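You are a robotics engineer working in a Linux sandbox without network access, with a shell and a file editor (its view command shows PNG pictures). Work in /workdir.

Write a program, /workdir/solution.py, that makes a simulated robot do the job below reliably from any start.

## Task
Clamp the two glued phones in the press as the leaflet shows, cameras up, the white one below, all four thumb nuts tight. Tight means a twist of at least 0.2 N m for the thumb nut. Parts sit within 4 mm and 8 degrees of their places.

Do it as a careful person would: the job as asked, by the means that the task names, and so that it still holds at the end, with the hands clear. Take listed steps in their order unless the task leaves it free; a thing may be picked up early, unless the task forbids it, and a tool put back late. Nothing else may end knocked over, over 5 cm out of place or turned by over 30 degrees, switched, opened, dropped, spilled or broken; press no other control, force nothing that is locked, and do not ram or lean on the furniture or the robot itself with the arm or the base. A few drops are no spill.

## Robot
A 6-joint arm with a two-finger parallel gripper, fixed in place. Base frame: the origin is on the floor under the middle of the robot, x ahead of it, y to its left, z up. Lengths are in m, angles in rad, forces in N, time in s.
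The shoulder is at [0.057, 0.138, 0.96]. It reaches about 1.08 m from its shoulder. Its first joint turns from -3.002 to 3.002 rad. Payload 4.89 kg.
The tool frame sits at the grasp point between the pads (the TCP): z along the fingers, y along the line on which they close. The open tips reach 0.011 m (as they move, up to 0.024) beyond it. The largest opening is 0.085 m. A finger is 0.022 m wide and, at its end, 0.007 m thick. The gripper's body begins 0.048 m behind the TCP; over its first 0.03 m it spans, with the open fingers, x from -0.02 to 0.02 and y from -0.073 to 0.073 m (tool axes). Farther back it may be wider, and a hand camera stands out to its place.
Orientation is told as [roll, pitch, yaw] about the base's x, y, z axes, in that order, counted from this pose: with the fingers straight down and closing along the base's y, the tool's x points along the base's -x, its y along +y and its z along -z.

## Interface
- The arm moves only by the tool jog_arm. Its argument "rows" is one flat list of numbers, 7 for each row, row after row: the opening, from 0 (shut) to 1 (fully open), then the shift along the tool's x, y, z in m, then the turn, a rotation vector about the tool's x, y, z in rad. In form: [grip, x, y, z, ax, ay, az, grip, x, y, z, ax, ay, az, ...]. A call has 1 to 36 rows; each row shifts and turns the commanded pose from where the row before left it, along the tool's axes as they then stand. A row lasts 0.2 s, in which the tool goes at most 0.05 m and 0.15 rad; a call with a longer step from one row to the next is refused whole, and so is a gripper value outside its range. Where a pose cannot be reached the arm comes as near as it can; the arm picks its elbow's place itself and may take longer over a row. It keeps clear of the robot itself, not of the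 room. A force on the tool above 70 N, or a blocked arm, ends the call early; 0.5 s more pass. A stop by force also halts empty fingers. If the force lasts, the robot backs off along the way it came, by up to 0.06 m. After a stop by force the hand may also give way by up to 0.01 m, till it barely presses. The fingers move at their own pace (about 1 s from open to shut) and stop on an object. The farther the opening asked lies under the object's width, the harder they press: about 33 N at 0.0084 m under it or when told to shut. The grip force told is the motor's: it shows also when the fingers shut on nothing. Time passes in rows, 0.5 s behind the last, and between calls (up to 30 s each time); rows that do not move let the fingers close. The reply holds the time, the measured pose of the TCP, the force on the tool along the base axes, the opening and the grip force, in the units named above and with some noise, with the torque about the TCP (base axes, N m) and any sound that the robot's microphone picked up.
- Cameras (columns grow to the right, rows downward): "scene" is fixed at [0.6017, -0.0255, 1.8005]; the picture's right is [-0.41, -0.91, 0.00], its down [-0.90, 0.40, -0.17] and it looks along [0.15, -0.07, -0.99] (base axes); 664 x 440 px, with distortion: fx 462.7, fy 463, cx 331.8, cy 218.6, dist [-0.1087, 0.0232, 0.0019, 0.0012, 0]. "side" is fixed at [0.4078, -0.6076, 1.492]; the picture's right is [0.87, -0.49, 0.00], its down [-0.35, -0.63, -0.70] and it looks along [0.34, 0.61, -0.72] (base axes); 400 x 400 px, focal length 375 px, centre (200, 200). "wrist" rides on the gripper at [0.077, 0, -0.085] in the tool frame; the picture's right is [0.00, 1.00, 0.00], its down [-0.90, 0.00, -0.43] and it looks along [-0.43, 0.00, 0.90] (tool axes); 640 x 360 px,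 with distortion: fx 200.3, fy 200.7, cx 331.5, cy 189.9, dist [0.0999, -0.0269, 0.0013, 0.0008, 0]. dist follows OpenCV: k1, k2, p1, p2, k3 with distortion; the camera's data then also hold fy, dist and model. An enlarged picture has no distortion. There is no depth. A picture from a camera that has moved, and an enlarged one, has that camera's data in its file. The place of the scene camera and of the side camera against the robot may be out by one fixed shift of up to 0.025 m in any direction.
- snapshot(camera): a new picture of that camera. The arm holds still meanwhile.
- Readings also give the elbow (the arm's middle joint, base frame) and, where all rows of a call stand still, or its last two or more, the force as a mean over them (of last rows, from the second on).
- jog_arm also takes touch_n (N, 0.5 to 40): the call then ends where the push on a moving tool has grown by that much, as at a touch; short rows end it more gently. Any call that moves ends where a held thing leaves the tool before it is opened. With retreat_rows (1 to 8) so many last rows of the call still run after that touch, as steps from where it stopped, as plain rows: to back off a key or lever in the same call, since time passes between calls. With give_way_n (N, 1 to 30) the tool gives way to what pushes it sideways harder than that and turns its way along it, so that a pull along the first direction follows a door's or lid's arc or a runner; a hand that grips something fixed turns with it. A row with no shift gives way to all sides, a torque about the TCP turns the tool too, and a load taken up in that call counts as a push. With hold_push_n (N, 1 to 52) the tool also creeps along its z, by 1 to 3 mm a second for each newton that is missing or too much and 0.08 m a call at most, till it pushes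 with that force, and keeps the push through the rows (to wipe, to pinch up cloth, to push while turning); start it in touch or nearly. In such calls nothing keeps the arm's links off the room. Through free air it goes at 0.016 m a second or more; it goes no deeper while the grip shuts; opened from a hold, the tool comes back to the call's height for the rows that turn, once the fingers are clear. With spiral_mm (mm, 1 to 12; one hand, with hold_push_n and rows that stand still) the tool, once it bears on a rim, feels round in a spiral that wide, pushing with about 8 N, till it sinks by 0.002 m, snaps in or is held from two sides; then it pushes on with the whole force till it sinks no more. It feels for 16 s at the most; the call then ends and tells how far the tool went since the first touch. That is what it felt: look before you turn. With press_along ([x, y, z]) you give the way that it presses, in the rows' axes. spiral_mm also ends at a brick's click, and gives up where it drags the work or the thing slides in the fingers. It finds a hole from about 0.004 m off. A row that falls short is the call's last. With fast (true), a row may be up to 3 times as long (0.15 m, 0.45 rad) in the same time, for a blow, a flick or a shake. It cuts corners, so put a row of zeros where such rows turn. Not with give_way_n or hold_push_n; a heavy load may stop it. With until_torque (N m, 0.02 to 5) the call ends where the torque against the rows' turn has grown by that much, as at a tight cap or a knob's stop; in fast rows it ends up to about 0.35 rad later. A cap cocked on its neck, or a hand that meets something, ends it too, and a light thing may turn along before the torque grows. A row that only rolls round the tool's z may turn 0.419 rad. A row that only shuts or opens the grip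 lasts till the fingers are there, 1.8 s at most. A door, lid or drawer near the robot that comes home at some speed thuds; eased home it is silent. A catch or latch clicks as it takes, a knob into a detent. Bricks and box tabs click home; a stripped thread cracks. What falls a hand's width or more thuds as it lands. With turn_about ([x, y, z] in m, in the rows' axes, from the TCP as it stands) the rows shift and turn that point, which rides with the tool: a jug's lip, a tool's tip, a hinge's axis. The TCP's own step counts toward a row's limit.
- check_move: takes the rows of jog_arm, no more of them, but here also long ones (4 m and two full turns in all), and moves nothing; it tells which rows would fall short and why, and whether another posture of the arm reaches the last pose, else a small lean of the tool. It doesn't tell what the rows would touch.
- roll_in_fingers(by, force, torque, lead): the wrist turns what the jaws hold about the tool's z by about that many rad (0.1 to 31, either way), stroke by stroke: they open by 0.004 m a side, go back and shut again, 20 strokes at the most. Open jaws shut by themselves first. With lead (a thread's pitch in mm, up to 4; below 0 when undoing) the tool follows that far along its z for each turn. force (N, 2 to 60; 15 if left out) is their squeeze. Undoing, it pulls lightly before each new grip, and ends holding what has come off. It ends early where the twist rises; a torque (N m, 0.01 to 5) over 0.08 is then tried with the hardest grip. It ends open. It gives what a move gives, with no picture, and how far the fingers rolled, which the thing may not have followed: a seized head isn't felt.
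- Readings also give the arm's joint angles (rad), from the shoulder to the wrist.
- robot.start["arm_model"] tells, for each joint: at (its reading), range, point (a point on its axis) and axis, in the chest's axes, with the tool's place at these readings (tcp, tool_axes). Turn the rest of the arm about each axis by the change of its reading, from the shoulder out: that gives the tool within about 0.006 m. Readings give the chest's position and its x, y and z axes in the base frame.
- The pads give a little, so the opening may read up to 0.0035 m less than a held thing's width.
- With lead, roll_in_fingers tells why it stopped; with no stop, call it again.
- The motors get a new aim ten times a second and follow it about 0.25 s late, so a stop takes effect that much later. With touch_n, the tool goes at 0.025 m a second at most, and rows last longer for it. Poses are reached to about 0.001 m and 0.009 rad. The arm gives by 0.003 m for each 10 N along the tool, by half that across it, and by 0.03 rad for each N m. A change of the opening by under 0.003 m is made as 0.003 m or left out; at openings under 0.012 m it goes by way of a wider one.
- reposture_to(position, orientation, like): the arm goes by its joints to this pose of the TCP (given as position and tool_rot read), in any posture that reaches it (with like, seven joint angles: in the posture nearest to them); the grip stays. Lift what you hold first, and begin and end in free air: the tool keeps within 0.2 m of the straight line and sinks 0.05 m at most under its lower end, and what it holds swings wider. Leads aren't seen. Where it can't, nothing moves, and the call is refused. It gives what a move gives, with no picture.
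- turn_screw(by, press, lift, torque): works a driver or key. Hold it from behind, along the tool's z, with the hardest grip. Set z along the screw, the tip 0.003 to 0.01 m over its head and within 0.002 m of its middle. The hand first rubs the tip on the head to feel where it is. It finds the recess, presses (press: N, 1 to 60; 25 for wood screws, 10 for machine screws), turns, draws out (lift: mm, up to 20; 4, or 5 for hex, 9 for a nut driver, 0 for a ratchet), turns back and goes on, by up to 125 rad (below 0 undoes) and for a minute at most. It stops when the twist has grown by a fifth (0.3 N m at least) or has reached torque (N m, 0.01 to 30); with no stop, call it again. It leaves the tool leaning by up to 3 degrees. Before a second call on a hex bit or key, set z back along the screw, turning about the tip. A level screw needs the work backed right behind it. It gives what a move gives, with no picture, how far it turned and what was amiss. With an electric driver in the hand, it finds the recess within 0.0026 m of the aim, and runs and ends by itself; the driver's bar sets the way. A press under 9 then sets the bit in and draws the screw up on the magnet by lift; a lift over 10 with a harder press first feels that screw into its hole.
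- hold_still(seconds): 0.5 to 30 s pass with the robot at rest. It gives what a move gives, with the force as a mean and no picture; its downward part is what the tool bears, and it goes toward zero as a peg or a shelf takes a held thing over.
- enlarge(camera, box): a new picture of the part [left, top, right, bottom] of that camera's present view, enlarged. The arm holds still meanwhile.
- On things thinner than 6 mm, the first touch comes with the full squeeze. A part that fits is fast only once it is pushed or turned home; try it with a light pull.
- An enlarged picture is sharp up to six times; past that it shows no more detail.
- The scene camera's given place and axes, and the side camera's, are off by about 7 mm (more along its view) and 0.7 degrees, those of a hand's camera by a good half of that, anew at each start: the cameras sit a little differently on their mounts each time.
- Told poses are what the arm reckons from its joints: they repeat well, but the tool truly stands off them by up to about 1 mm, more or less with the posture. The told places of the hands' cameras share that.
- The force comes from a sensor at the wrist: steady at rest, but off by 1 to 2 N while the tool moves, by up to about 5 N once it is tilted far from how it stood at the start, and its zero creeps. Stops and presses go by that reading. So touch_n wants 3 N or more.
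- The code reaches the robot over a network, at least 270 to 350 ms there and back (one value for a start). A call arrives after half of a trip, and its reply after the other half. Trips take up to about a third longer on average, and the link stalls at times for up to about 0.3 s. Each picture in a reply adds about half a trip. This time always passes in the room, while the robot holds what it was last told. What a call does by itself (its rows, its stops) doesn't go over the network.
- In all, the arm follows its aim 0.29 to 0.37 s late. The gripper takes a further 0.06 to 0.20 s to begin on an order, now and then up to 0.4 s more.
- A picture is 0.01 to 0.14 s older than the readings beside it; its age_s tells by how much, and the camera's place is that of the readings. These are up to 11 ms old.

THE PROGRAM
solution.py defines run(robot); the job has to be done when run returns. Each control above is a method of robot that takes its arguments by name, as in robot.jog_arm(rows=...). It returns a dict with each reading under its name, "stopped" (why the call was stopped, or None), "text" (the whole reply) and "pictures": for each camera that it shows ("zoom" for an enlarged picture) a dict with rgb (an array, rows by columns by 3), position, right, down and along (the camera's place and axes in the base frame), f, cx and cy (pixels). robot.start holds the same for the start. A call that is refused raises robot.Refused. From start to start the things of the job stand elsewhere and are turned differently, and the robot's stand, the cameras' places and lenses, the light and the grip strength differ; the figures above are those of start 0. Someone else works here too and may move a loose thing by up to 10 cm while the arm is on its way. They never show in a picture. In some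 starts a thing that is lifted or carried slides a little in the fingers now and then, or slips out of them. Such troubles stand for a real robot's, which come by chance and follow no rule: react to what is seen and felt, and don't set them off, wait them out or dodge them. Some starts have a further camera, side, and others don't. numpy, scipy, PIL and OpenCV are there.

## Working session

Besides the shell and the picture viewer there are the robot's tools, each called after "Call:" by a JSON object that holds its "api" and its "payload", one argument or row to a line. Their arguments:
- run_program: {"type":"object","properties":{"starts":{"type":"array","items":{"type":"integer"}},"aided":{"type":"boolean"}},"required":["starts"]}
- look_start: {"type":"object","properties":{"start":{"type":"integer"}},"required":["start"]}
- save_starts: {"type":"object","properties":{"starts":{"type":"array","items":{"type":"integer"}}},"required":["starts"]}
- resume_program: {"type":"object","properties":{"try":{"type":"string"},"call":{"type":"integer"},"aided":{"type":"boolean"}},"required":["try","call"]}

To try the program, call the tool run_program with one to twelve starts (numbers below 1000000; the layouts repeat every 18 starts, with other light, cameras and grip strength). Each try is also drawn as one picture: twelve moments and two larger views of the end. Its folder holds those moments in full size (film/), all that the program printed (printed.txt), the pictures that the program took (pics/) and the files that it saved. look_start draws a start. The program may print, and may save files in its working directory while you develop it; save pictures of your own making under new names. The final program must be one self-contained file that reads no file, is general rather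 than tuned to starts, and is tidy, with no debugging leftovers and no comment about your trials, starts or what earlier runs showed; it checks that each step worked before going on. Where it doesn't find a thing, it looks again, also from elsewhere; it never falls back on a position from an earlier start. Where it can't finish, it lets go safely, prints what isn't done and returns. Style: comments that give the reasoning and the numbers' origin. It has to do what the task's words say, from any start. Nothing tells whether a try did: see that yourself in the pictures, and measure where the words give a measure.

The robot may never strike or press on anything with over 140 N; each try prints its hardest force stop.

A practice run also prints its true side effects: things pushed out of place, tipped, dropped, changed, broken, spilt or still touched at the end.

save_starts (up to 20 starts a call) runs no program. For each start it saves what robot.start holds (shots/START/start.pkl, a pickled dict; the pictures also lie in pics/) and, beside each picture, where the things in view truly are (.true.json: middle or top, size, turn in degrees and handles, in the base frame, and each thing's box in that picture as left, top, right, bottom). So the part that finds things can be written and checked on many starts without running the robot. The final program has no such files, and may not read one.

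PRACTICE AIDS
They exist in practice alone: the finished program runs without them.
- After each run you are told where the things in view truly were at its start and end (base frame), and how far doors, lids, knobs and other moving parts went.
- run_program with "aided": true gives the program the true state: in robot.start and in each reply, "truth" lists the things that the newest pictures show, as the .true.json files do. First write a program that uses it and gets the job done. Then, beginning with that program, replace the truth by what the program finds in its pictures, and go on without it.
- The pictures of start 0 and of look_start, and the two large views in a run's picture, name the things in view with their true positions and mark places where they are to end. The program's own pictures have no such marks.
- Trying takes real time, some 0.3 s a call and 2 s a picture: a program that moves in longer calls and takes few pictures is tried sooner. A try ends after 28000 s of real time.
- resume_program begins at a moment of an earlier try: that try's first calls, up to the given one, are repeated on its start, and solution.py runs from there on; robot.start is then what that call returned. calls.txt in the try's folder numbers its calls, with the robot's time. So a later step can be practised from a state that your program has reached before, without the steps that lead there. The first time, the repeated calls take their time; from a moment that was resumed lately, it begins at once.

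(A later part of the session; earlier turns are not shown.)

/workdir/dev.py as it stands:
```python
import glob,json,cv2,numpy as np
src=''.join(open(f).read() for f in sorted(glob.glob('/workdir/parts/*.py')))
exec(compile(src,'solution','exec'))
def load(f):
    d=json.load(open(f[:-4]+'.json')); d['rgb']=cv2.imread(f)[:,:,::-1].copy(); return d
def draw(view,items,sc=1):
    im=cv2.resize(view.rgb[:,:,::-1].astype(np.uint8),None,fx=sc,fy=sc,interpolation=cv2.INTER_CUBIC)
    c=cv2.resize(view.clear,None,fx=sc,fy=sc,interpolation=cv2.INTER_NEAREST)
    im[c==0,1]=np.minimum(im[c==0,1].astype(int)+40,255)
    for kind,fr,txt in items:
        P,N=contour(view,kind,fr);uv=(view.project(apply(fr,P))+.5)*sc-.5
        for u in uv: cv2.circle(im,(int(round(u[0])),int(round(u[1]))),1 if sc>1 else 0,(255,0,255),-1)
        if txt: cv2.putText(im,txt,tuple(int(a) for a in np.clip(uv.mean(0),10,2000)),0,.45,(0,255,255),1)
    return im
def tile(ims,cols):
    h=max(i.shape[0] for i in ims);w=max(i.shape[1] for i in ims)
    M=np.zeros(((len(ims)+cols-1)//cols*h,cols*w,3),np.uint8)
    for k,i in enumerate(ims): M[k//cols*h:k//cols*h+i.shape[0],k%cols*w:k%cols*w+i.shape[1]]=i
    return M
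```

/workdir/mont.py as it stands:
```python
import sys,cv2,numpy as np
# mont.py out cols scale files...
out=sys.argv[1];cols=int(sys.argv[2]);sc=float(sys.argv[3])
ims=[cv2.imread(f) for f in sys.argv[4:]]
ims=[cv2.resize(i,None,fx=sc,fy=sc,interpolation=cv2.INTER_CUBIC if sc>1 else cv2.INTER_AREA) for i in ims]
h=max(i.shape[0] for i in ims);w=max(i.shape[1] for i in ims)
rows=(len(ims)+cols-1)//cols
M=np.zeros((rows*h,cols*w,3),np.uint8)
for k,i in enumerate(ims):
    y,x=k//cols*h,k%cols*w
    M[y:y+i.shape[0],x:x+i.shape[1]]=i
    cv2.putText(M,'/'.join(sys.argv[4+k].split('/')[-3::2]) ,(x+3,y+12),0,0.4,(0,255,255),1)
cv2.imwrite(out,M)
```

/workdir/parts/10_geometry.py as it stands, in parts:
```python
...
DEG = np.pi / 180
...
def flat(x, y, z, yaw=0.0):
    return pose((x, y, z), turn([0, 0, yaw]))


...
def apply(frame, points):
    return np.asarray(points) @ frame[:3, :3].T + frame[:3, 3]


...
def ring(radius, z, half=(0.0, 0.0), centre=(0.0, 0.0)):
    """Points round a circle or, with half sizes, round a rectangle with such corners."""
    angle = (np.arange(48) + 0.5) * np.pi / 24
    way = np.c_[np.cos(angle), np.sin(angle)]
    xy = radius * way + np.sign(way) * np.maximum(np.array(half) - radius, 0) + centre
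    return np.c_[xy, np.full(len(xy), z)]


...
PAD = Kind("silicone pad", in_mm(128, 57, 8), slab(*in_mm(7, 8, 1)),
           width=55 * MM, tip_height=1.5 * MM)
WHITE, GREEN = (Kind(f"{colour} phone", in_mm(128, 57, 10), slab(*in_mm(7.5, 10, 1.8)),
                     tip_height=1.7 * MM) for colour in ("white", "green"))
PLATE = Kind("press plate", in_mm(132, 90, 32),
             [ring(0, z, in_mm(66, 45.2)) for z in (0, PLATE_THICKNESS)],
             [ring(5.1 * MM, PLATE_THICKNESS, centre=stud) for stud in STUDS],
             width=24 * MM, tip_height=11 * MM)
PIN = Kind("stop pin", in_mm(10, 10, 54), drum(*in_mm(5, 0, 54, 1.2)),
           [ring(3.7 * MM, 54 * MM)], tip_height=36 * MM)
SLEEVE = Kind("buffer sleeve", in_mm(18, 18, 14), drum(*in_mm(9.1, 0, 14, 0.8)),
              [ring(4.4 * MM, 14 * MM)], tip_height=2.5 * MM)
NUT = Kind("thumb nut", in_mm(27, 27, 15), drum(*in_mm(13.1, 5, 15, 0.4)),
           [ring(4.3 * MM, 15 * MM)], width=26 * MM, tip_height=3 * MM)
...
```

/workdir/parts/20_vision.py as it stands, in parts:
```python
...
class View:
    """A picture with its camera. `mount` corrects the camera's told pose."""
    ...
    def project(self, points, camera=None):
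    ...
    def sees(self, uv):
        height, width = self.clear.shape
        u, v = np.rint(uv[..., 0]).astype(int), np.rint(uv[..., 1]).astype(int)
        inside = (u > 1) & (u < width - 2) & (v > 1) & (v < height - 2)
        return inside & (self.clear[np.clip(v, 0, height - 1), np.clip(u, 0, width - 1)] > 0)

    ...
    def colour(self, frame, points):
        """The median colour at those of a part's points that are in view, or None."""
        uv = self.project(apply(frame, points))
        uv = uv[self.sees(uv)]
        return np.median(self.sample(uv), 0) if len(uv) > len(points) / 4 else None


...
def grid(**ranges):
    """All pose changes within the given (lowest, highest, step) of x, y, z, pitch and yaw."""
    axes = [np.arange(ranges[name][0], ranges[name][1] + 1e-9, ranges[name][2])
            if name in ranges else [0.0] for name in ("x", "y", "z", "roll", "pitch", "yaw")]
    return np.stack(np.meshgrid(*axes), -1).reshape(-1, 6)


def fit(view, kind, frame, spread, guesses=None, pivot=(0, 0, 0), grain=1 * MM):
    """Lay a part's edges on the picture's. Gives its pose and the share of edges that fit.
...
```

Call:
{"api": "run_program", "payload": {
  "starts": [1,2,3,4,5,6],
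  "aided": true
}}

```text
start 1: the program ran to its end; ended at 31 s after 20 calls; force stops 0; side effects: none; picture: runs/009_start1/film.png
truly, at the start (base frame, m): silicone pad middle [0.611, 0.192, 0.734], turned 180.0 degrees; glued phone middle [0.624, -0.224, 0.735], turned -94.0 degrees; silicone pad middle [0.727, 0.151, 0.734], turned -93.0 degrees; glued phone middle [0.72, -0.252, 0.735], turned 97.0 degrees; silicone pad middle [0.737, 0.325, 0.734], turned -173.0 degrees; press plate middle [0.851, -0.265, 0.746], turned -69.0 degrees; stop pin middle [0.895, 0.195, 0.761], turned -90.0 degrees; stop pin middle [0.895, 0.155, 0.761], turned -90.0 degrees; buffer sleeve middle [0.822, 0.132, 0.737], turned 92.0 degrees; buffer sleeve middle [0.582, -0.072, 0.737], turned -141.0 degrees; buffer sleeve middle [0.864, 0.099, 0.737], turned 16.0 degrees; buffer sleeve middle [0.644, 0.121, 0.737], turned 96.0 degrees; thumb nut middle [0.652, -0.01, 0.737], turned 46.0 degrees; thumb nut middle [0.581, 0.27, 0.737], turned 10.0 degrees; thumb nut middle [0.583, 0.066, 0.737], turned -137.0 degrees; thumb nut middle [0.686, -0.115, 0.737], turned -90.0 degrees
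truly, at the end (base frame, m): silicone pad middle [0.611, 0.192, 0.734], turned 180.0 degrees; glued phone middle [0.624, -0.224, 0.735], turned -94.0 degrees; silicone pad middle [0.727, 0.151, 0.734], turned -93.0 degrees; glued phone middle [0.72, -0.252, 0.735], turned 97.0 degrees; silicone pad middle [0.737, 0.325, 0.734], turned -173.0 degrees; press plate middle [0.851, -0.265, 0.746], turned -69.0 degrees; stop pin middle [0.895, 0.195, 0.761], turned -90.0 degrees; stop pin middle [0.895, 0.155, 0.761], turned -90.0 degrees; buffer sleeve middle [0.822, 0.132, 0.737], turned 92.0 degrees; buffer sleeve middle [0.582, -0.072, 0.737], turned -141.0 degrees; buffer sleeve middle [0.864, 0.099, 0.737], turned 16.0 degrees; buffer sleeve middle [0.644, 0.121, 0.737], turned 96.0 degrees; thumb nut middle [0.652, -0.01, 0.737], turned 46.0 degrees; thumb nut middle [0.581, 0.27, 0.737], turned 10.0 degrees; thumb nut middle [0.583, 0.066, 0.737], turned -137.0 degrees; thumb nut middle [0.686, -0.115, 0.737], turned -90.0 degrees
[-1.162, -0.255, 0.0, 2.217, 1.962, 1.566, -0.361] (np.float64(0.4509327812505155), np.float64(-1.160023014778184), np.float64(-0.3604257202594396)) None [0.3254, -0.2723, 0.9804] [ 0.3249 -0.2726  0.98  ]
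[117.70822194  55.24297723] [482.68263759 305.74518145]
(441, 664, 3) 1355.5
(441, 664, 3) 1388.0
(441, 664, 3) 1382.1
(441, 664, 3) 1409.7
silicone pad None 0.105 [0.315 0.104 0.104] [0.4 0.1 1.2]
glued phone None 1.04 [ 0.292 -0.601  1.04 ] [-0.1  0.5  0.7]
glued phone None 0.892 [ 0.196 -0.555  0.893] [0.5 0.2 0.3]
press plate None 0.719 [ 0.071 -0.485  0.72 ] [0.1 0.8 0.4]
stop pin None -0.155 [ 0.048  0.073 -0.157] [ 0.9 -0.6  0.5]
buffer sleeve None -0.171 [ 0.131 -0.003 -0.174] [0.6 0.4 1. ]
thumb nut None -0.232 [ 0.307 -0.245 -0.228] [0.6 0.6 0.9]

start 2: the program ran to its end; ended at 35 s after 20 calls; force stops 0; side effects: none; picture: runs/009_start2/film.png
truly, at the start (base frame, m): silicone pad middle [0.585, 0.188, 0.734], turned -96.0 degrees; glued phone middle [0.586, -0.179, 0.735], turned -91.0 degrees; silicone pad middle [0.677, 0.196, 0.734], turned -86.0 degrees; glued phone middle [0.674, -0.182, 0.735], turned -101.0 degrees; silicone pad middle [0.733, 0.395, 0.734], turned 0.0 degrees; press plate middle [0.797, -0.226, 0.746], turned -112.0 degrees; stop pin middle [0.845, 0.245, 0.761], turned -90.0 degrees; stop pin middle [0.845, 0.205, 0.761], turned -90.0 degrees; buffer sleeve middle [0.764, 0.225, 0.737], turned -153.0 degrees; buffer sleeve middle [0.748, 0.172, 0.737], turned 53.0 degrees; buffer sleeve middle [0.525, 0.059, 0.737], turned -28.0 degrees; buffer sleeve middle [0.643, 0.06, 0.737], turned -16.0 degrees; thumb nut middle [0.618, -0.013, 0.737], turned 86.0 degrees; thumb nut middle [0.55, -0.049, 0.737], turned -31.0 degrees; thumb nut middle [0.517, -0.116, 0.737], turned 130.0 degrees; thumb nut middle [0.845, -0.076, 0.737], turned -109.0 degrees
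truly, at the end (base frame, m): silicone pad middle [0.585, 0.188, 0.734], turned -96.0 degrees; glued phone middle [0.586, -0.179, 0.735], turned -91.0 degrees; silicone pad middle [0.677, 0.196, 0.734], turned -86.0 degrees; glued phone middle [0.674, -0.182, 0.735], turned -101.0 degrees; silicone pad middle [0.733, 0.395, 0.734], turned 0.0 degrees; press plate middle [0.797, -0.226, 0.746], turned -112.0 degrees; stop pin middle [0.845, 0.245, 0.761], turned -90.0 degrees; stop pin middle [0.845, 0.205, 0.761], turned -90.0 degrees; buffer sleeve middle [0.764, 0.225, 0.737], turned -153.0 degrees; buffer sleeve middle [0.748, 0.172, 0.737], turned 53.0 degrees; buffer sleeve middle [0.525, 0.059, 0.737], turned -28.0 degrees; buffer sleeve middle [0.643, 0.06, 0.737], turned -16.0 degrees; thumb nut middle [0.618, -0.013, 0.737], turned 86.0 degrees; thumb nut middle [0.55, -0.049, 0.737], turned -31.0 degrees; thumb nut middle [0.517, -0.116, 0.737], turned 130.0 degrees; thumb nut middle [0.845, -0.076, 0.737], turned -109.0 degrees
[-1.145, -0.257, 0.0, 2.218, 1.965, 1.571, -0.361] (np.float64(0.4510782527457716), np.float64(-1.143283786405624), np.float64(-0.3605139147264224)) None [0.3284, -0.2683, 0.9799] [ 0.3293 -0.2678  0.98  ]
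[121.27872997  34.66540775] [542.86910853 400.18016489]
(441, 664, 3) 927.0
(441, 664, 3) 932.4
(441, 664, 3) 929.3
(441, 664, 3) 934.8
silicone pad None -1.367 [ 0.34   0.101 -1.365] [-0.4 -0.1 -0.1]
glued phone None 1.012 [ 0.341 -0.572  1.016] [-1.4 -0.7  0. ]
glued phone None 1.264 [ 0.26  -0.499  1.264] [-0.4  0.1  0. ]
press plate None -1.658 [ 0.133 -0.472 -1.659] [-1.  -0.7 -1. ]
stop pin None -0.164 [ 0.083  0.139 -0.164] [-0.7 -0.2 -0.1]
buffer sleeve None -0.178 [ 0.164  0.127 -0.182] [-0.6 -0.9 -0.1]
thumb nut None -0.246 [ 0.339 -0.266 -0.242] [-0.9 -0.9  0. ]

start 3: the program ran to its end; ended at 34 s after 20 calls; force stops 0; side effects: none; picture: runs/009_start3/film.png
truly, at the start (base frame, m): silicone pad middle [0.62, 0.109, 0.734], turned -77.0 degrees; glued phone middle [0.615, -0.415, 0.735], turned -97.0 degrees; silicone pad middle [0.712, 0.037, 0.734], turned -85.0 degrees; glued phone middle [0.718, -0.392, 0.735], turned -84.0 degrees; silicone pad middle [0.916, 0.161, 0.734], turned -9.0 degrees; press plate middle [0.848, -0.423, 0.746], turned 29.0 degrees; stop pin middle [0.895, 0.045, 0.761], turned -90.0 degrees; stop pin middle [0.895, 0.005, 0.761], turned -90.0 degrees; buffer sleeve middle [0.563, -0.318, 0.737], turned -37.0 degrees; buffer sleeve middle [0.693, -0.068, 0.737], turned -88.0 degrees; buffer sleeve middle [0.824, 0.034, 0.737], turned 28.0 degrees; buffer sleeve middle [0.918, -0.3, 0.737], turned 7.0 degrees; thumb nut middle [0.641, -0.002, 0.737], turned -97.0 degrees; thumb nut middle [0.687, -0.17, 0.737], turned -154.0 degrees; thumb nut middle [0.587, -0.176, 0.737], turned -78.0 degrees; thumb nut middle [0.677, -0.278, 0.737], turned 117.0 degrees
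truly, at the end (base frame, m): silicone pad middle [0.62, 0.109, 0.734], turned -77.0 degrees; glued phone middle [0.615, -0.415, 0.735], turned -97.0 degrees; silicone pad middle [0.712, 0.037, 0.734], turned -85.0 degrees; glued phone middle [0.718, -0.392, 0.735], turned -84.0 degrees; silicone pad middle [0.916, 0.161, 0.734], turned -9.0 degrees; press plate middle [0.848, -0.423, 0.746], turned 29.0 degrees; stop pin middle [0.895, 0.045, 0.761], turned -90.0 degrees; stop pin middle [0.895, 0.005, 0.761], turned -90.0 degrees; buffer sleeve middle [0.563, -0.318, 0.737], turned -37.0 degrees; buffer sleeve middle [0.693, -0.068, 0.737], turned -88.0 degrees; buffer sleeve middle [0.824, 0.034, 0.737], turned 28.0 degrees; buffer sleeve middle [0.918, -0.3, 0.737], turned 7.0 degrees; thumb nut middle [0.641, -0.002, 0.737], turned -97.0 degrees; thumb nut middle [0.687, -0.17, 0.737], turned -154.0 degrees; thumb nut middle [0.587, -0.176, 0.737], turned -78.0 degrees; thumb nut middle [0.677, -0.278, 0.737], turned 117.0 degrees
[-1.428, -0.257, 0.0, 2.218, 1.965, 1.573, -0.358] (np.float64(0.45103655815629173), np.float64(-1.4289165653366858), np.float64(-0.360353108265439)) None [0.243, -0.3321, 0.9795] [ 0.243 -0.333  0.98 ]
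[148.96211985  37.97160357] [516.84981265 313.77398965]
(441, 664, 3) 1198.9
(441, 664, 3) 1240.6
(441, 664, 3) 1202.2
(441, 664, 3) 1243.5
silicone pad None 1.302 [ 0.328 -0.045  1.299] [0.8 0.  0.5]
glued phone None 0.852 [ 0.209 -0.837  0.856] [ 0.1 -0.7  0.5]
glued phone None 0.754 [ 0.138 -0.713  0.753] [-0.4  0.2  0.2]
press plate None -1.147 [ 0.012 -0.643 -1.149] [-0.3  0.   0.2]
stop pin None -0.159 [ 0.069 -0.107 -0.161] [ 0.6 -0.3  0.8]
buffer sleeve None -0.227 [ 0.304 -0.791 -0.227] [-0.3 -0.2  0.5]
thumb nut None -0.232 [ 0.317 -0.236 -0.233] [0.5 0.  0.6]

start 4: the program ran to its end; ended at 28 s after 20 calls; force stops 0; side effects: none; picture: runs/009_start4/film.png
truly, at the start (base frame, m): silicone pad middle [0.494, -0.423, 0.734], turned 116.0 degrees; glued phone middle [0.231, -0.626, 0.735], turned -131.0 degrees; silicone pad middle [0.61, -0.331, 0.734], turned -108.0 degrees; glued phone middle [0.311, -0.693, 0.735], turned -141.0 degrees; silicone pad middle [0.686, -0.485, 0.734], turned -140.0 degrees; press plate middle [0.35, -0.808, 0.746], turned -123.0 degrees; stop pin middle [0.735, -0.53, 0.761], turned -135.0 degrees; stop pin middle [0.707, -0.559, 0.761], turned -135.0 degrees; buffer sleeve middle [0.395, -0.6, 0.737], turned 58.0 degrees; buffer sleeve middle [0.339, -0.457, 0.737], turned -126.0 degrees; buffer sleeve middle [0.398, -0.886, 0.737], turned -2.0 degrees; buffer sleeve middle [0.134, -0.684, 0.737], turned -60.0 degrees; thumb nut middle [0.596, -0.465, 0.737], turned 150.0 degrees; thumb nut middle [0.377, -0.538, 0.737], turned -100.0 degrees; thumb nut middle [0.519, -0.756, 0.737], turned 104.0 degrees; thumb nut middle [0.406, -0.487, 0.737], turned -23.0 degrees
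truly, at the end (base frame, m): silicone pad middle [0.494, -0.423, 0.734], turned 116.0 degrees; glued phone middle [0.231, -0.626, 0.735], turned -131.0 degrees; silicone pad middle [0.61, -0.331, 0.734], turned -108.0 degrees; glued phone middle [0.311, -0.693, 0.735], turned -141.0 degrees; silicone pad middle [0.686, -0.485, 0.734], turned -140.0 degrees; press plate middle [0.35, -0.808, 0.746], turned -123.0 degrees; stop pin middle [0.735, -0.53, 0.761], turned -135.0 degrees; stop pin middle [0.707, -0.559, 0.761], turned -135.0 degrees; buffer sleeve middle [0.395, -0.6, 0.737], turned 58.0 degrees; buffer sleeve middle [0.339, -0.457, 0.737], turned -126.0 degrees; buffer sleeve middle [0.398, -0.886, 0.737], turned -2.0 degrees; buffer sleeve middle [0.134, -0.684, 0.737], turned -60.0 degrees; thumb nut middle [0.596, -0.465, 0.737], turned 150.0 degrees; thumb nut middle [0.377, -0.538, 0.737], turned -100.0 degrees; thumb nut middle [0.519, -0.756, 0.737], turned 104.0 degrees; thumb nut middle [0.406, -0.487, 0.737], turned -23.0 degrees
[-1.913, -0.445, 0.0, 2.316, 1.871, 1.567, -0.49] (np.float64(0.48808966213343524), np.float64(-1.9134160528556405), np.float64(-0.49041937671423896)) None [0.0893, -0.3196, 0.9851] [ 0.0893 -0.3196  0.9851]
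[152.00834309   0.        ] [601.79594254 405.96104862]
(441, 664, 3) 856.3
(441, 664, 3) 869.3
(441, 664, 3) 840.6
(441, 664, 3) 853.5
silicone pad None 0.122 [ 0.293 -0.996  0.121] [ 0.1 -0.3 -1.5]
glued phone None 0.773 [ 0.252 -1.512  0.774] [-0.3 -0.7  0.4]
glued phone None 1.058 [ 0.166 -1.406  1.055] [ 0.1 -0.1 -0.4]
press plate None 0.764 [ 0.047 -1.383  0.764] [-0.1 -0.3 -0.5]
stop pin None -0.152 [ 0.048 -0.823 -0.157] [ 0.  -0.1 -1.8]
buffer sleeve None -0.199 [ 0.215 -1.258 -0.196] [-0.4 -0.4 -0.6]
thumb nut None -0.187 [ 0.193 -0.905 -0.19 ] [-0.1 -0.3 -1.6]

start 5: the program ran to its end; ended at 32 s after 20 calls; force stops 0; side effects: none; picture: runs/009_start5/film.png
truly, at the start (base frame, m): silicone pad middle [0.612, 0.097, 0.734], turned -108.0 degrees; glued phone middle [0.599, -0.304, 0.735], turned -65.0 degrees; silicone pad middle [0.722, 0.075, 0.734], turned -84.0 degrees; glued phone middle [0.705, -0.337, 0.735], turned -89.0 degrees; silicone pad middle [0.831, 0.099, 0.734], turned -90.0 degrees; press plate middle [0.848, -0.341, 0.746], turned -98.0 degrees; stop pin middle [0.895, 0.095, 0.761], turned -90.0 degrees; stop pin middle [0.895, 0.055, 0.761], turned -90.0 degrees; buffer sleeve middle [0.755, 0.219, 0.737], turned -90.0 degrees; buffer sleeve middle [0.888, -0.161, 0.737], turned -121.0 degrees; buffer sleeve middle [0.669, -0.177, 0.737], turned -10.0 degrees; buffer sleeve middle [0.694, -0.223, 0.737], turned 11.0 degrees; thumb nut middle [0.699, -0.136, 0.737], turned -88.0 degrees; thumb nut middle [0.647, -0.063, 0.737], turned -124.0 degrees; thumb nut middle [0.587, -0.142, 0.737], turned 40.0 degrees; thumb nut middle [0.901, -0.219, 0.737], turned 28.0 degrees
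truly, at the end (base frame, m): silicone pad middle [0.612, 0.097, 0.734], turned -108.0 degrees; glued phone middle [0.599, -0.304, 0.735], turned -65.0 degrees; silicone pad middle [0.722, 0.075, 0.734], turned -84.0 degrees; glued phone middle [0.705, -0.337, 0.735], turned -89.0 degrees; silicone pad middle [0.831, 0.099, 0.734], turned -90.0 degrees; press plate middle [0.848, -0.341, 0.746], turned -98.0 degrees; stop pin middle [0.895, 0.095, 0.761], turned -90.0 degrees; stop pin middle [0.895, 0.055, 0.761], turned -90.0 degrees; buffer sleeve middle [0.755, 0.219, 0.737], turned -90.0 degrees; buffer sleeve middle [0.888, -0.161, 0.737], turned -121.0 degrees; buffer sleeve middle [0.669, -0.177, 0.737], turned -10.0 degrees; buffer sleeve middle [0.694, -0.223, 0.737], turned 11.0 degrees; thumb nut middle [0.699, -0.136, 0.737], turned -88.0 degrees; thumb nut middle [0.647, -0.063, 0.737], turned -124.0 degrees; thumb nut middle [0.587, -0.142, 0.737], turned 40.0 degrees; thumb nut middle [0.901, -0.219, 0.737], turned 28.0 degrees
[-1.368, -0.253, 0.0, 2.213, 1.957, 1.569, -0.365] (np.float64(0.45104572560941636), np.float64(-1.365464227646207), np.float64(-0.3602969492282459)) None [0.2631, -0.3208, 0.9801] [ 0.2636 -0.3207  0.98  ]
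[111.67588916  19.97615607] [494.92444095 429.02080472]
(441, 664, 3) 757.3
(441, 664, 3) 759.3
(441, 664, 3) 770.5
(441, 664, 3) 772.4
silicone pad None -1.326 [ 0.337 -0.068 -1.324] [ 0.6 -0.1  0.7]
glued phone None 0.405 [ 0.281 -0.732  0.403] [-0.1 -0.3  0.6]
glued phone None 0.89 [ 0.175 -0.667  0.887] [ 0.1 -0.2  0. ]
press plate None 1.15 [ 0.047 -0.565  1.145] [ 0.2  0.  -0.1]
stop pin None -0.159 [ 0.065 -0.047 -0.16 ] [ 0.4 -0.1 -0.2]
buffer sleeve None -0.182 [ 0.174  0.12  -0.185] [ 0.4  0.1 -0.2]
thumb nut None -0.202 [ 0.248 -0.416 -0.206] [ 0.  -0.8 -0.3]

start 6: the program ran to its end; ended at 33 s after 20 calls; force stops 0; side effects: none; picture: runs/009_start6/film.png
truly, at the start (base frame, m): silicone pad middle [0.556, 0.214, 0.734], turned -57.0 degrees; glued phone middle [0.563, -0.27, 0.735], turned -55.0 degrees; silicone pad middle [0.717, 0.283, 0.734], turned 4.0 degrees; glued phone middle [0.68, -0.205, 0.735], turned -95.0 degrees; silicone pad middle [0.973, 0.25, 0.734], turned 100.0 degrees; press plate middle [0.804, -0.232, 0.746], turned -116.0 degrees; stop pin middle [0.845, 0.195, 0.761], turned -90.0 degrees; stop pin middle [0.845, 0.155, 0.761], turned -90.0 degrees; buffer sleeve middle [0.689, 0.145, 0.737], turned 19.0 degrees; buffer sleeve middle [0.764, 0.091, 0.737], turned 145.0 degrees; buffer sleeve middle [0.567, -0.076, 0.737], turned -54.0 degrees; buffer sleeve middle [0.652, -0.339, 0.737], turned 96.0 degrees; thumb nut middle [0.57, 0.014, 0.737], turned 131.0 degrees; thumb nut middle [0.644, 0.097, 0.737], turned -134.0 degrees; thumb nut middle [0.664, 0.199, 0.737], turned -98.0 degrees; thumb nut middle [0.614, -0.094, 0.737], turned 164.0 degrees
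truly, at the end (base frame, m): silicone pad middle [0.556, 0.214, 0.734], turned -57.0 degrees; glued phone middle [0.563, -0.27, 0.735], turned -55.0 degrees; silicone pad middle [0.717, 0.283, 0.734], turned 4.0 degrees; glued phone middle [0.68, -0.205, 0.735], turned -95.0 degrees; silicone pad middle [0.973, 0.25, 0.734], turned 100.0 degrees; press plate middle [0.804, -0.232, 0.746], turned -116.0 degrees; stop pin middle [0.845, 0.195, 0.761], turned -90.0 degrees; stop pin middle [0.845, 0.155, 0.761], turned -90.0 degrees; buffer sleeve middle [0.689, 0.145, 0.737], turned 19.0 degrees; buffer sleeve middle [0.764, 0.091, 0.737], turned 145.0 degrees; buffer sleeve middle [0.567, -0.076, 0.737], turned -54.0 degrees; buffer sleeve middle [0.652, -0.339, 0.737], turned 96.0 degrees; thumb nut middle [0.57, 0.014, 0.737], turned 131.0 degrees; thumb nut middle [0.644, 0.097, 0.737], turned -134.0 degrees; thumb nut middle [0.664, 0.199, 0.737], turned -98.0 degrees; thumb nut middle [0.614, -0.094, 0.737], turned 164.0 degrees
[-1.19, -0.25, 0.0, 2.213, 1.962, 1.573, -0.363] (np.float64(0.4510391630909311), np.float64(-1.1914390155794123), np.float64(-0.36050924619580993)) None [0.3163, -0.2815, 0.9797] [ 0.3162 -0.2806  0.98  ]
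[161.40253009   0.        ] [594.43575646 440.        ]
(441, 664, 3) 871.3
(441, 664, 3) 875.3
(441, 664, 3) 858.3
(441, 664, 3) 862.6
silicone pad None 1.152 [0.356 0.156 1.151] [-0.4 -0.1 -0.2]
glued phone None 0.23 [ 0.327 -0.73   0.23 ] [-0.2 -0.5 -0.1]
glued phone None 1.131 [ 0.248 -0.526  1.132] [ 0.5 -0.2 -0.4]
press plate None -1.59 [ 0.125 -0.475 -1.592] [-0.3  0.1  0.2]
stop pin None -0.168 [ 0.096  0.077 -0.166] [0.2 0.2 0.1]
buffer sleeve None -0.209 [ 0.255  0.017 -0.209] [ 0.2 -0.4 -0.1]
thumb nut None -0.262 [ 0.385 -0.239 -0.266] [ 0.4 -0.2 -0.1]
```

```bash
cd /workdir && ls runs/009_start1/pics | tr '\n' ' '; python3 mont.py v/a.png 4 0.7 runs/009_start6/pics/*zoom.png
```

```text
000_scene.json 000_scene.png 000_side.json 000_side.png 000_wrist.json 000_wrist.png 002_scene.json 002_scene.png 003_zoom.json 003_zoom.png 004_zoom.json 004_zoom.png 005_zoom.json 005_zoom.png 006_zoom.json 006_zoom.png 009_zoom.json 009_zoom.png 012_zoom.json 012_zoom.png 014_zoom.json 014_zoom.png 016_zoom.json 016_zoom.png 019_zoom.json 019_zoom.png 021_zoom.json 021_zoom.png 024_zoom.json 024_zoom.png 
```

View /workdir/v/a.png

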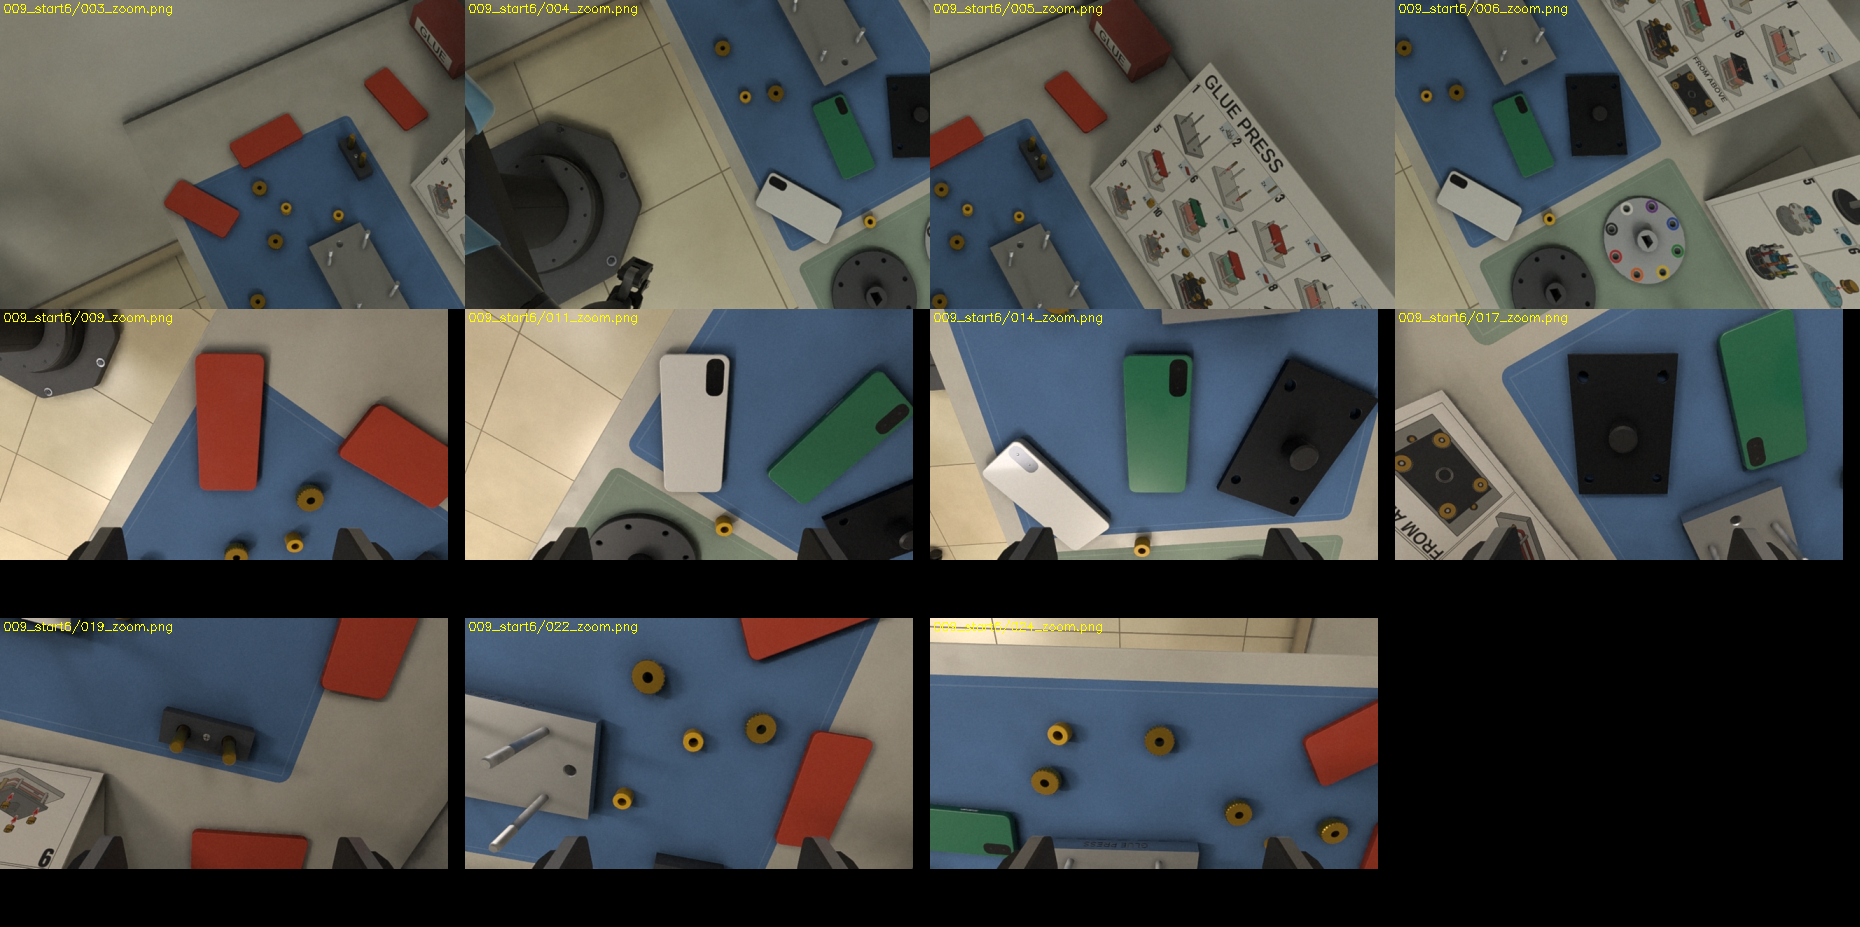

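```bash
cd /workdir && cat > t7.py <<'EOF'
from dev import *
import collections
REF=np.array([60,84,113.])
def logs(c):
    l=np.log(np.asarray(c,float)+6); return np.stack([l[...,0]-l[...,1],l[...,1]-l[...,2],l.mean(-1)],-1)
def matcol(rgb):
    L=logs(rgb);m=(L[...,0]<-.17)&(L[...,0]>-.6)&(L[...,1]<-.14)&(L[...,1]>-.6)
    return np.median(rgb[m],0)
K={'silicone pad':PAD,'press plate':PLATE,'buffer sleeve':SLEEVE,'thumb nut':NUT,'stop pin':PIN}
def things(i):
    T=json.load(open(f'shots/{i}/pics/000_scene.true.json'))['things'];out=[];ph=[WHITE,GREEN]
    for t in T:
        k=ph.pop(0) if 'phone' in t['name'] else K.get(t['name'])
        if k: out.append((k,flat(*t['centre'][:2],t['foot_top_z'][0],t['yaw']*DEG),t))
    return out
if __name__=='__main__':
  S=collections.defaultdict(list)
  for i in range(18):
    p=load(f'shots/{i}/pics/000_scene.png');rgb=p['rgb'].astype(float);m=matcol(rgb);rgb=rgb*REF/m;S['mat raw'].append(logs(m))
    for k,F,t in things(i):
        if 'box' not in t or k is PIN: continue
        l,tp,r,b=t['box'];cx,cy=(l+r)//2,(tp+b)//2
        if k.round:
            px=rgb[tp:b,l:r].reshape(-1,3);L=logs(px);c=np.median(L[L[:,1]>np.percentile(L[:,1],70)],0)
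        else: c=np.median(logs(rgb[cy-6:cy+6,cx-6:cx+6].reshape(-1,3)),0)
        S['scene '+k.name].append(c)
  for i in range(1,7):
    fs=sorted(glob.glob(f'runs/009_start{i}/pics/*zoom.png'))[4:];m=matcol(load(fs[-1])['rgb'].astype(float));S['wrist mat raw'].append(logs(m))
    for f in fs:
        p=load(f);p['rgb']=p['rgb']*REF/m;v=View(p,np.eye(4));S['wrist mat'].append(logs(matcol(p['rgb'])))
        for k,F,t in things(i):
            pts=ring(k.size[1]*.35,k.size[2] if k is not PLATE else .006)
            if not v.sees(v.project(apply(F,pts))).all(): continue
            G,q=fit(v,k,F,[.01,.01,0,0,0,0 if k.round else .1],grid(x=(-.008,.008,.001),y=(-.008,.008,.001)))
            if q>.5: S['wrist '+k.name].append(logs(v.colour(G,pts)))
            S['q '+k.name].append([q,*(G-F)[:2,3]*1000])
  np.set_printoptions(precision=2,suppress=True,linewidth=200)
  for n in sorted(S): print(n.ljust(22),len(S[n]),*np.percentile(S[n],[0,10,50,90,100],axis=0).T)
EOF
python3 t7.py
```

```text
mat raw                18 [-0.34 -0.33 -0.31 -0.27 -0.26] [-0.34 -0.33 -0.29 -0.26 -0.23] [4.34 4.39 4.47 4.66 4.7 ]
q buffer sleeve        39 [0.18 0.59 0.86 0.98 1.  ] [-3.16  0.15  1.57  6.72 10.74] [-10.49  -7.42   0.     3.9    9.55]
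q green phone          20 [0.47 0.5  0.61 0.92 0.96] [-7.04 -3.88  1.28  5.18  8.17] [-9.17 -3.52 -0.97  1.46  3.67]
q press plate          12 [0.28 0.37 0.47 0.75 0.78] [-5.51 -0.66  1.24  4.07  4.65] [-10.1   -8.66  -0.49   0.91   1.59]
q silicone pad         26 [0.36 0.47 0.81 1.   1.  ] [-1.96 -1.42  1.32  5.96  9.16] [-6.2  -3.32  0.38  2.61  9.68]
q stop pin             18 [0.41 0.47 0.59 0.64 0.69] [-2.07 -1.61  0.64  5.36  7.02] [-6.97 -5.    0.26  2.77  4.47]
q thumb nut            32 [0.2  0.34 0.69 0.81 0.86] [-3.09 -0.44  1.37  5.08  9.33] [-7.54 -5.44 -0.29  5.41  7.03]
q white phone          15 [0.31 0.44 0.74 0.97 0.99] [-9.91 -6.77  0.54  3.92  6.86] [-8.32 -4.85 -1.59  0.2   0.3 ]
scene buffer sleeve    72 [0.18 0.2  0.23 0.25 0.28] [0.64 0.79 0.96 1.24 1.55] [3.82 4.02 4.22 4.44 4.55]
scene green phone      18 [-0.83 -0.81 -0.74 -0.65 -0.55] [0.22 0.25 0.29 0.32 0.33] [4.22 4.24 4.31 4.38 4.44]
scene press plate      18 [-0.05 -0.04 -0.03 -0.01  0.  ] [-0.06 -0.04 -0.03  0.    0.02] [3.28 3.3  3.41 3.61 3.76]
scene silicone pad     54 [0.87 0.89 0.92 0.95 0.97] [0.2  0.25 0.29 0.33 0.37] [3.83 4.09 4.19 4.23 4.27]
scene thumb nut        72 [0.21 0.22 0.23 0.24 0.25] [0.76 0.84 0.91 1.02 1.05] [4.03 4.09 4.18 4.39 4.77]
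scene white phone      18 [-0.02 -0.02 -0.    0.01  0.01] [-0.04  0.02  0.04  0.05  0.05] [3.54 5.14 5.21 5.25 5.25]
wrist buffer sleeve    36 [0.2  0.21 0.24 0.25 0.26] [0.63 1.12 1.32 1.44 1.49] [3.99 4.37 4.5  4.72 4.95]
wrist green phone      18 [-0.8  -0.73 -0.6  -0.52 -0.11] [0.04 0.23 0.28 0.31 0.31] [4.12 4.19 4.35 4.52 5.2 ]
wrist mat              42 [-0.33 -0.31 -0.31 -0.3  -0.28] [-0.3  -0.29 -0.28 -0.27 -0.26] [4.33 4.4  4.49 4.56 4.64]
wrist mat raw          6 [-0.35 -0.33 -0.28 -0.26 -0.26] [-0.34 -0.32 -0.29 -0.24 -0.23] [4.46 4.47 4.5  4.54 4.56]
wrist press plate      4 [-0.05 -0.05 -0.04 -0.03 -0.03] [-0.04 -0.04 -0.02 -0.   -0.  ] [3.2  3.26 3.43 3.62 3.7 ]
wrist silicone pad     20 [0.39 0.88 0.92 0.94 0.95] [0.26 0.27 0.3  0.32 0.33] [3.93 4.01 4.21 4.29 4.32]
wrist stop pin         15 [0.17 0.18 0.22 0.24 0.25] [0.63 0.71 0.88 0.96 0.99] [3.97 4.01 4.18 4.38 4.47]
wrist thumb nut        22 [0.2  0.23 0.25 0.26 0.26] [0.98 1.02 1.14 1.19 1.21] [3.93 3.99 4.07 4.47 5.01]
wrist white phone      11 [-0.02 -0.02  0.    0.01  0.01] [0.03 0.03 0.04 0.05 0.05] [5.1  5.16 5.22 5.29 5.36]
```

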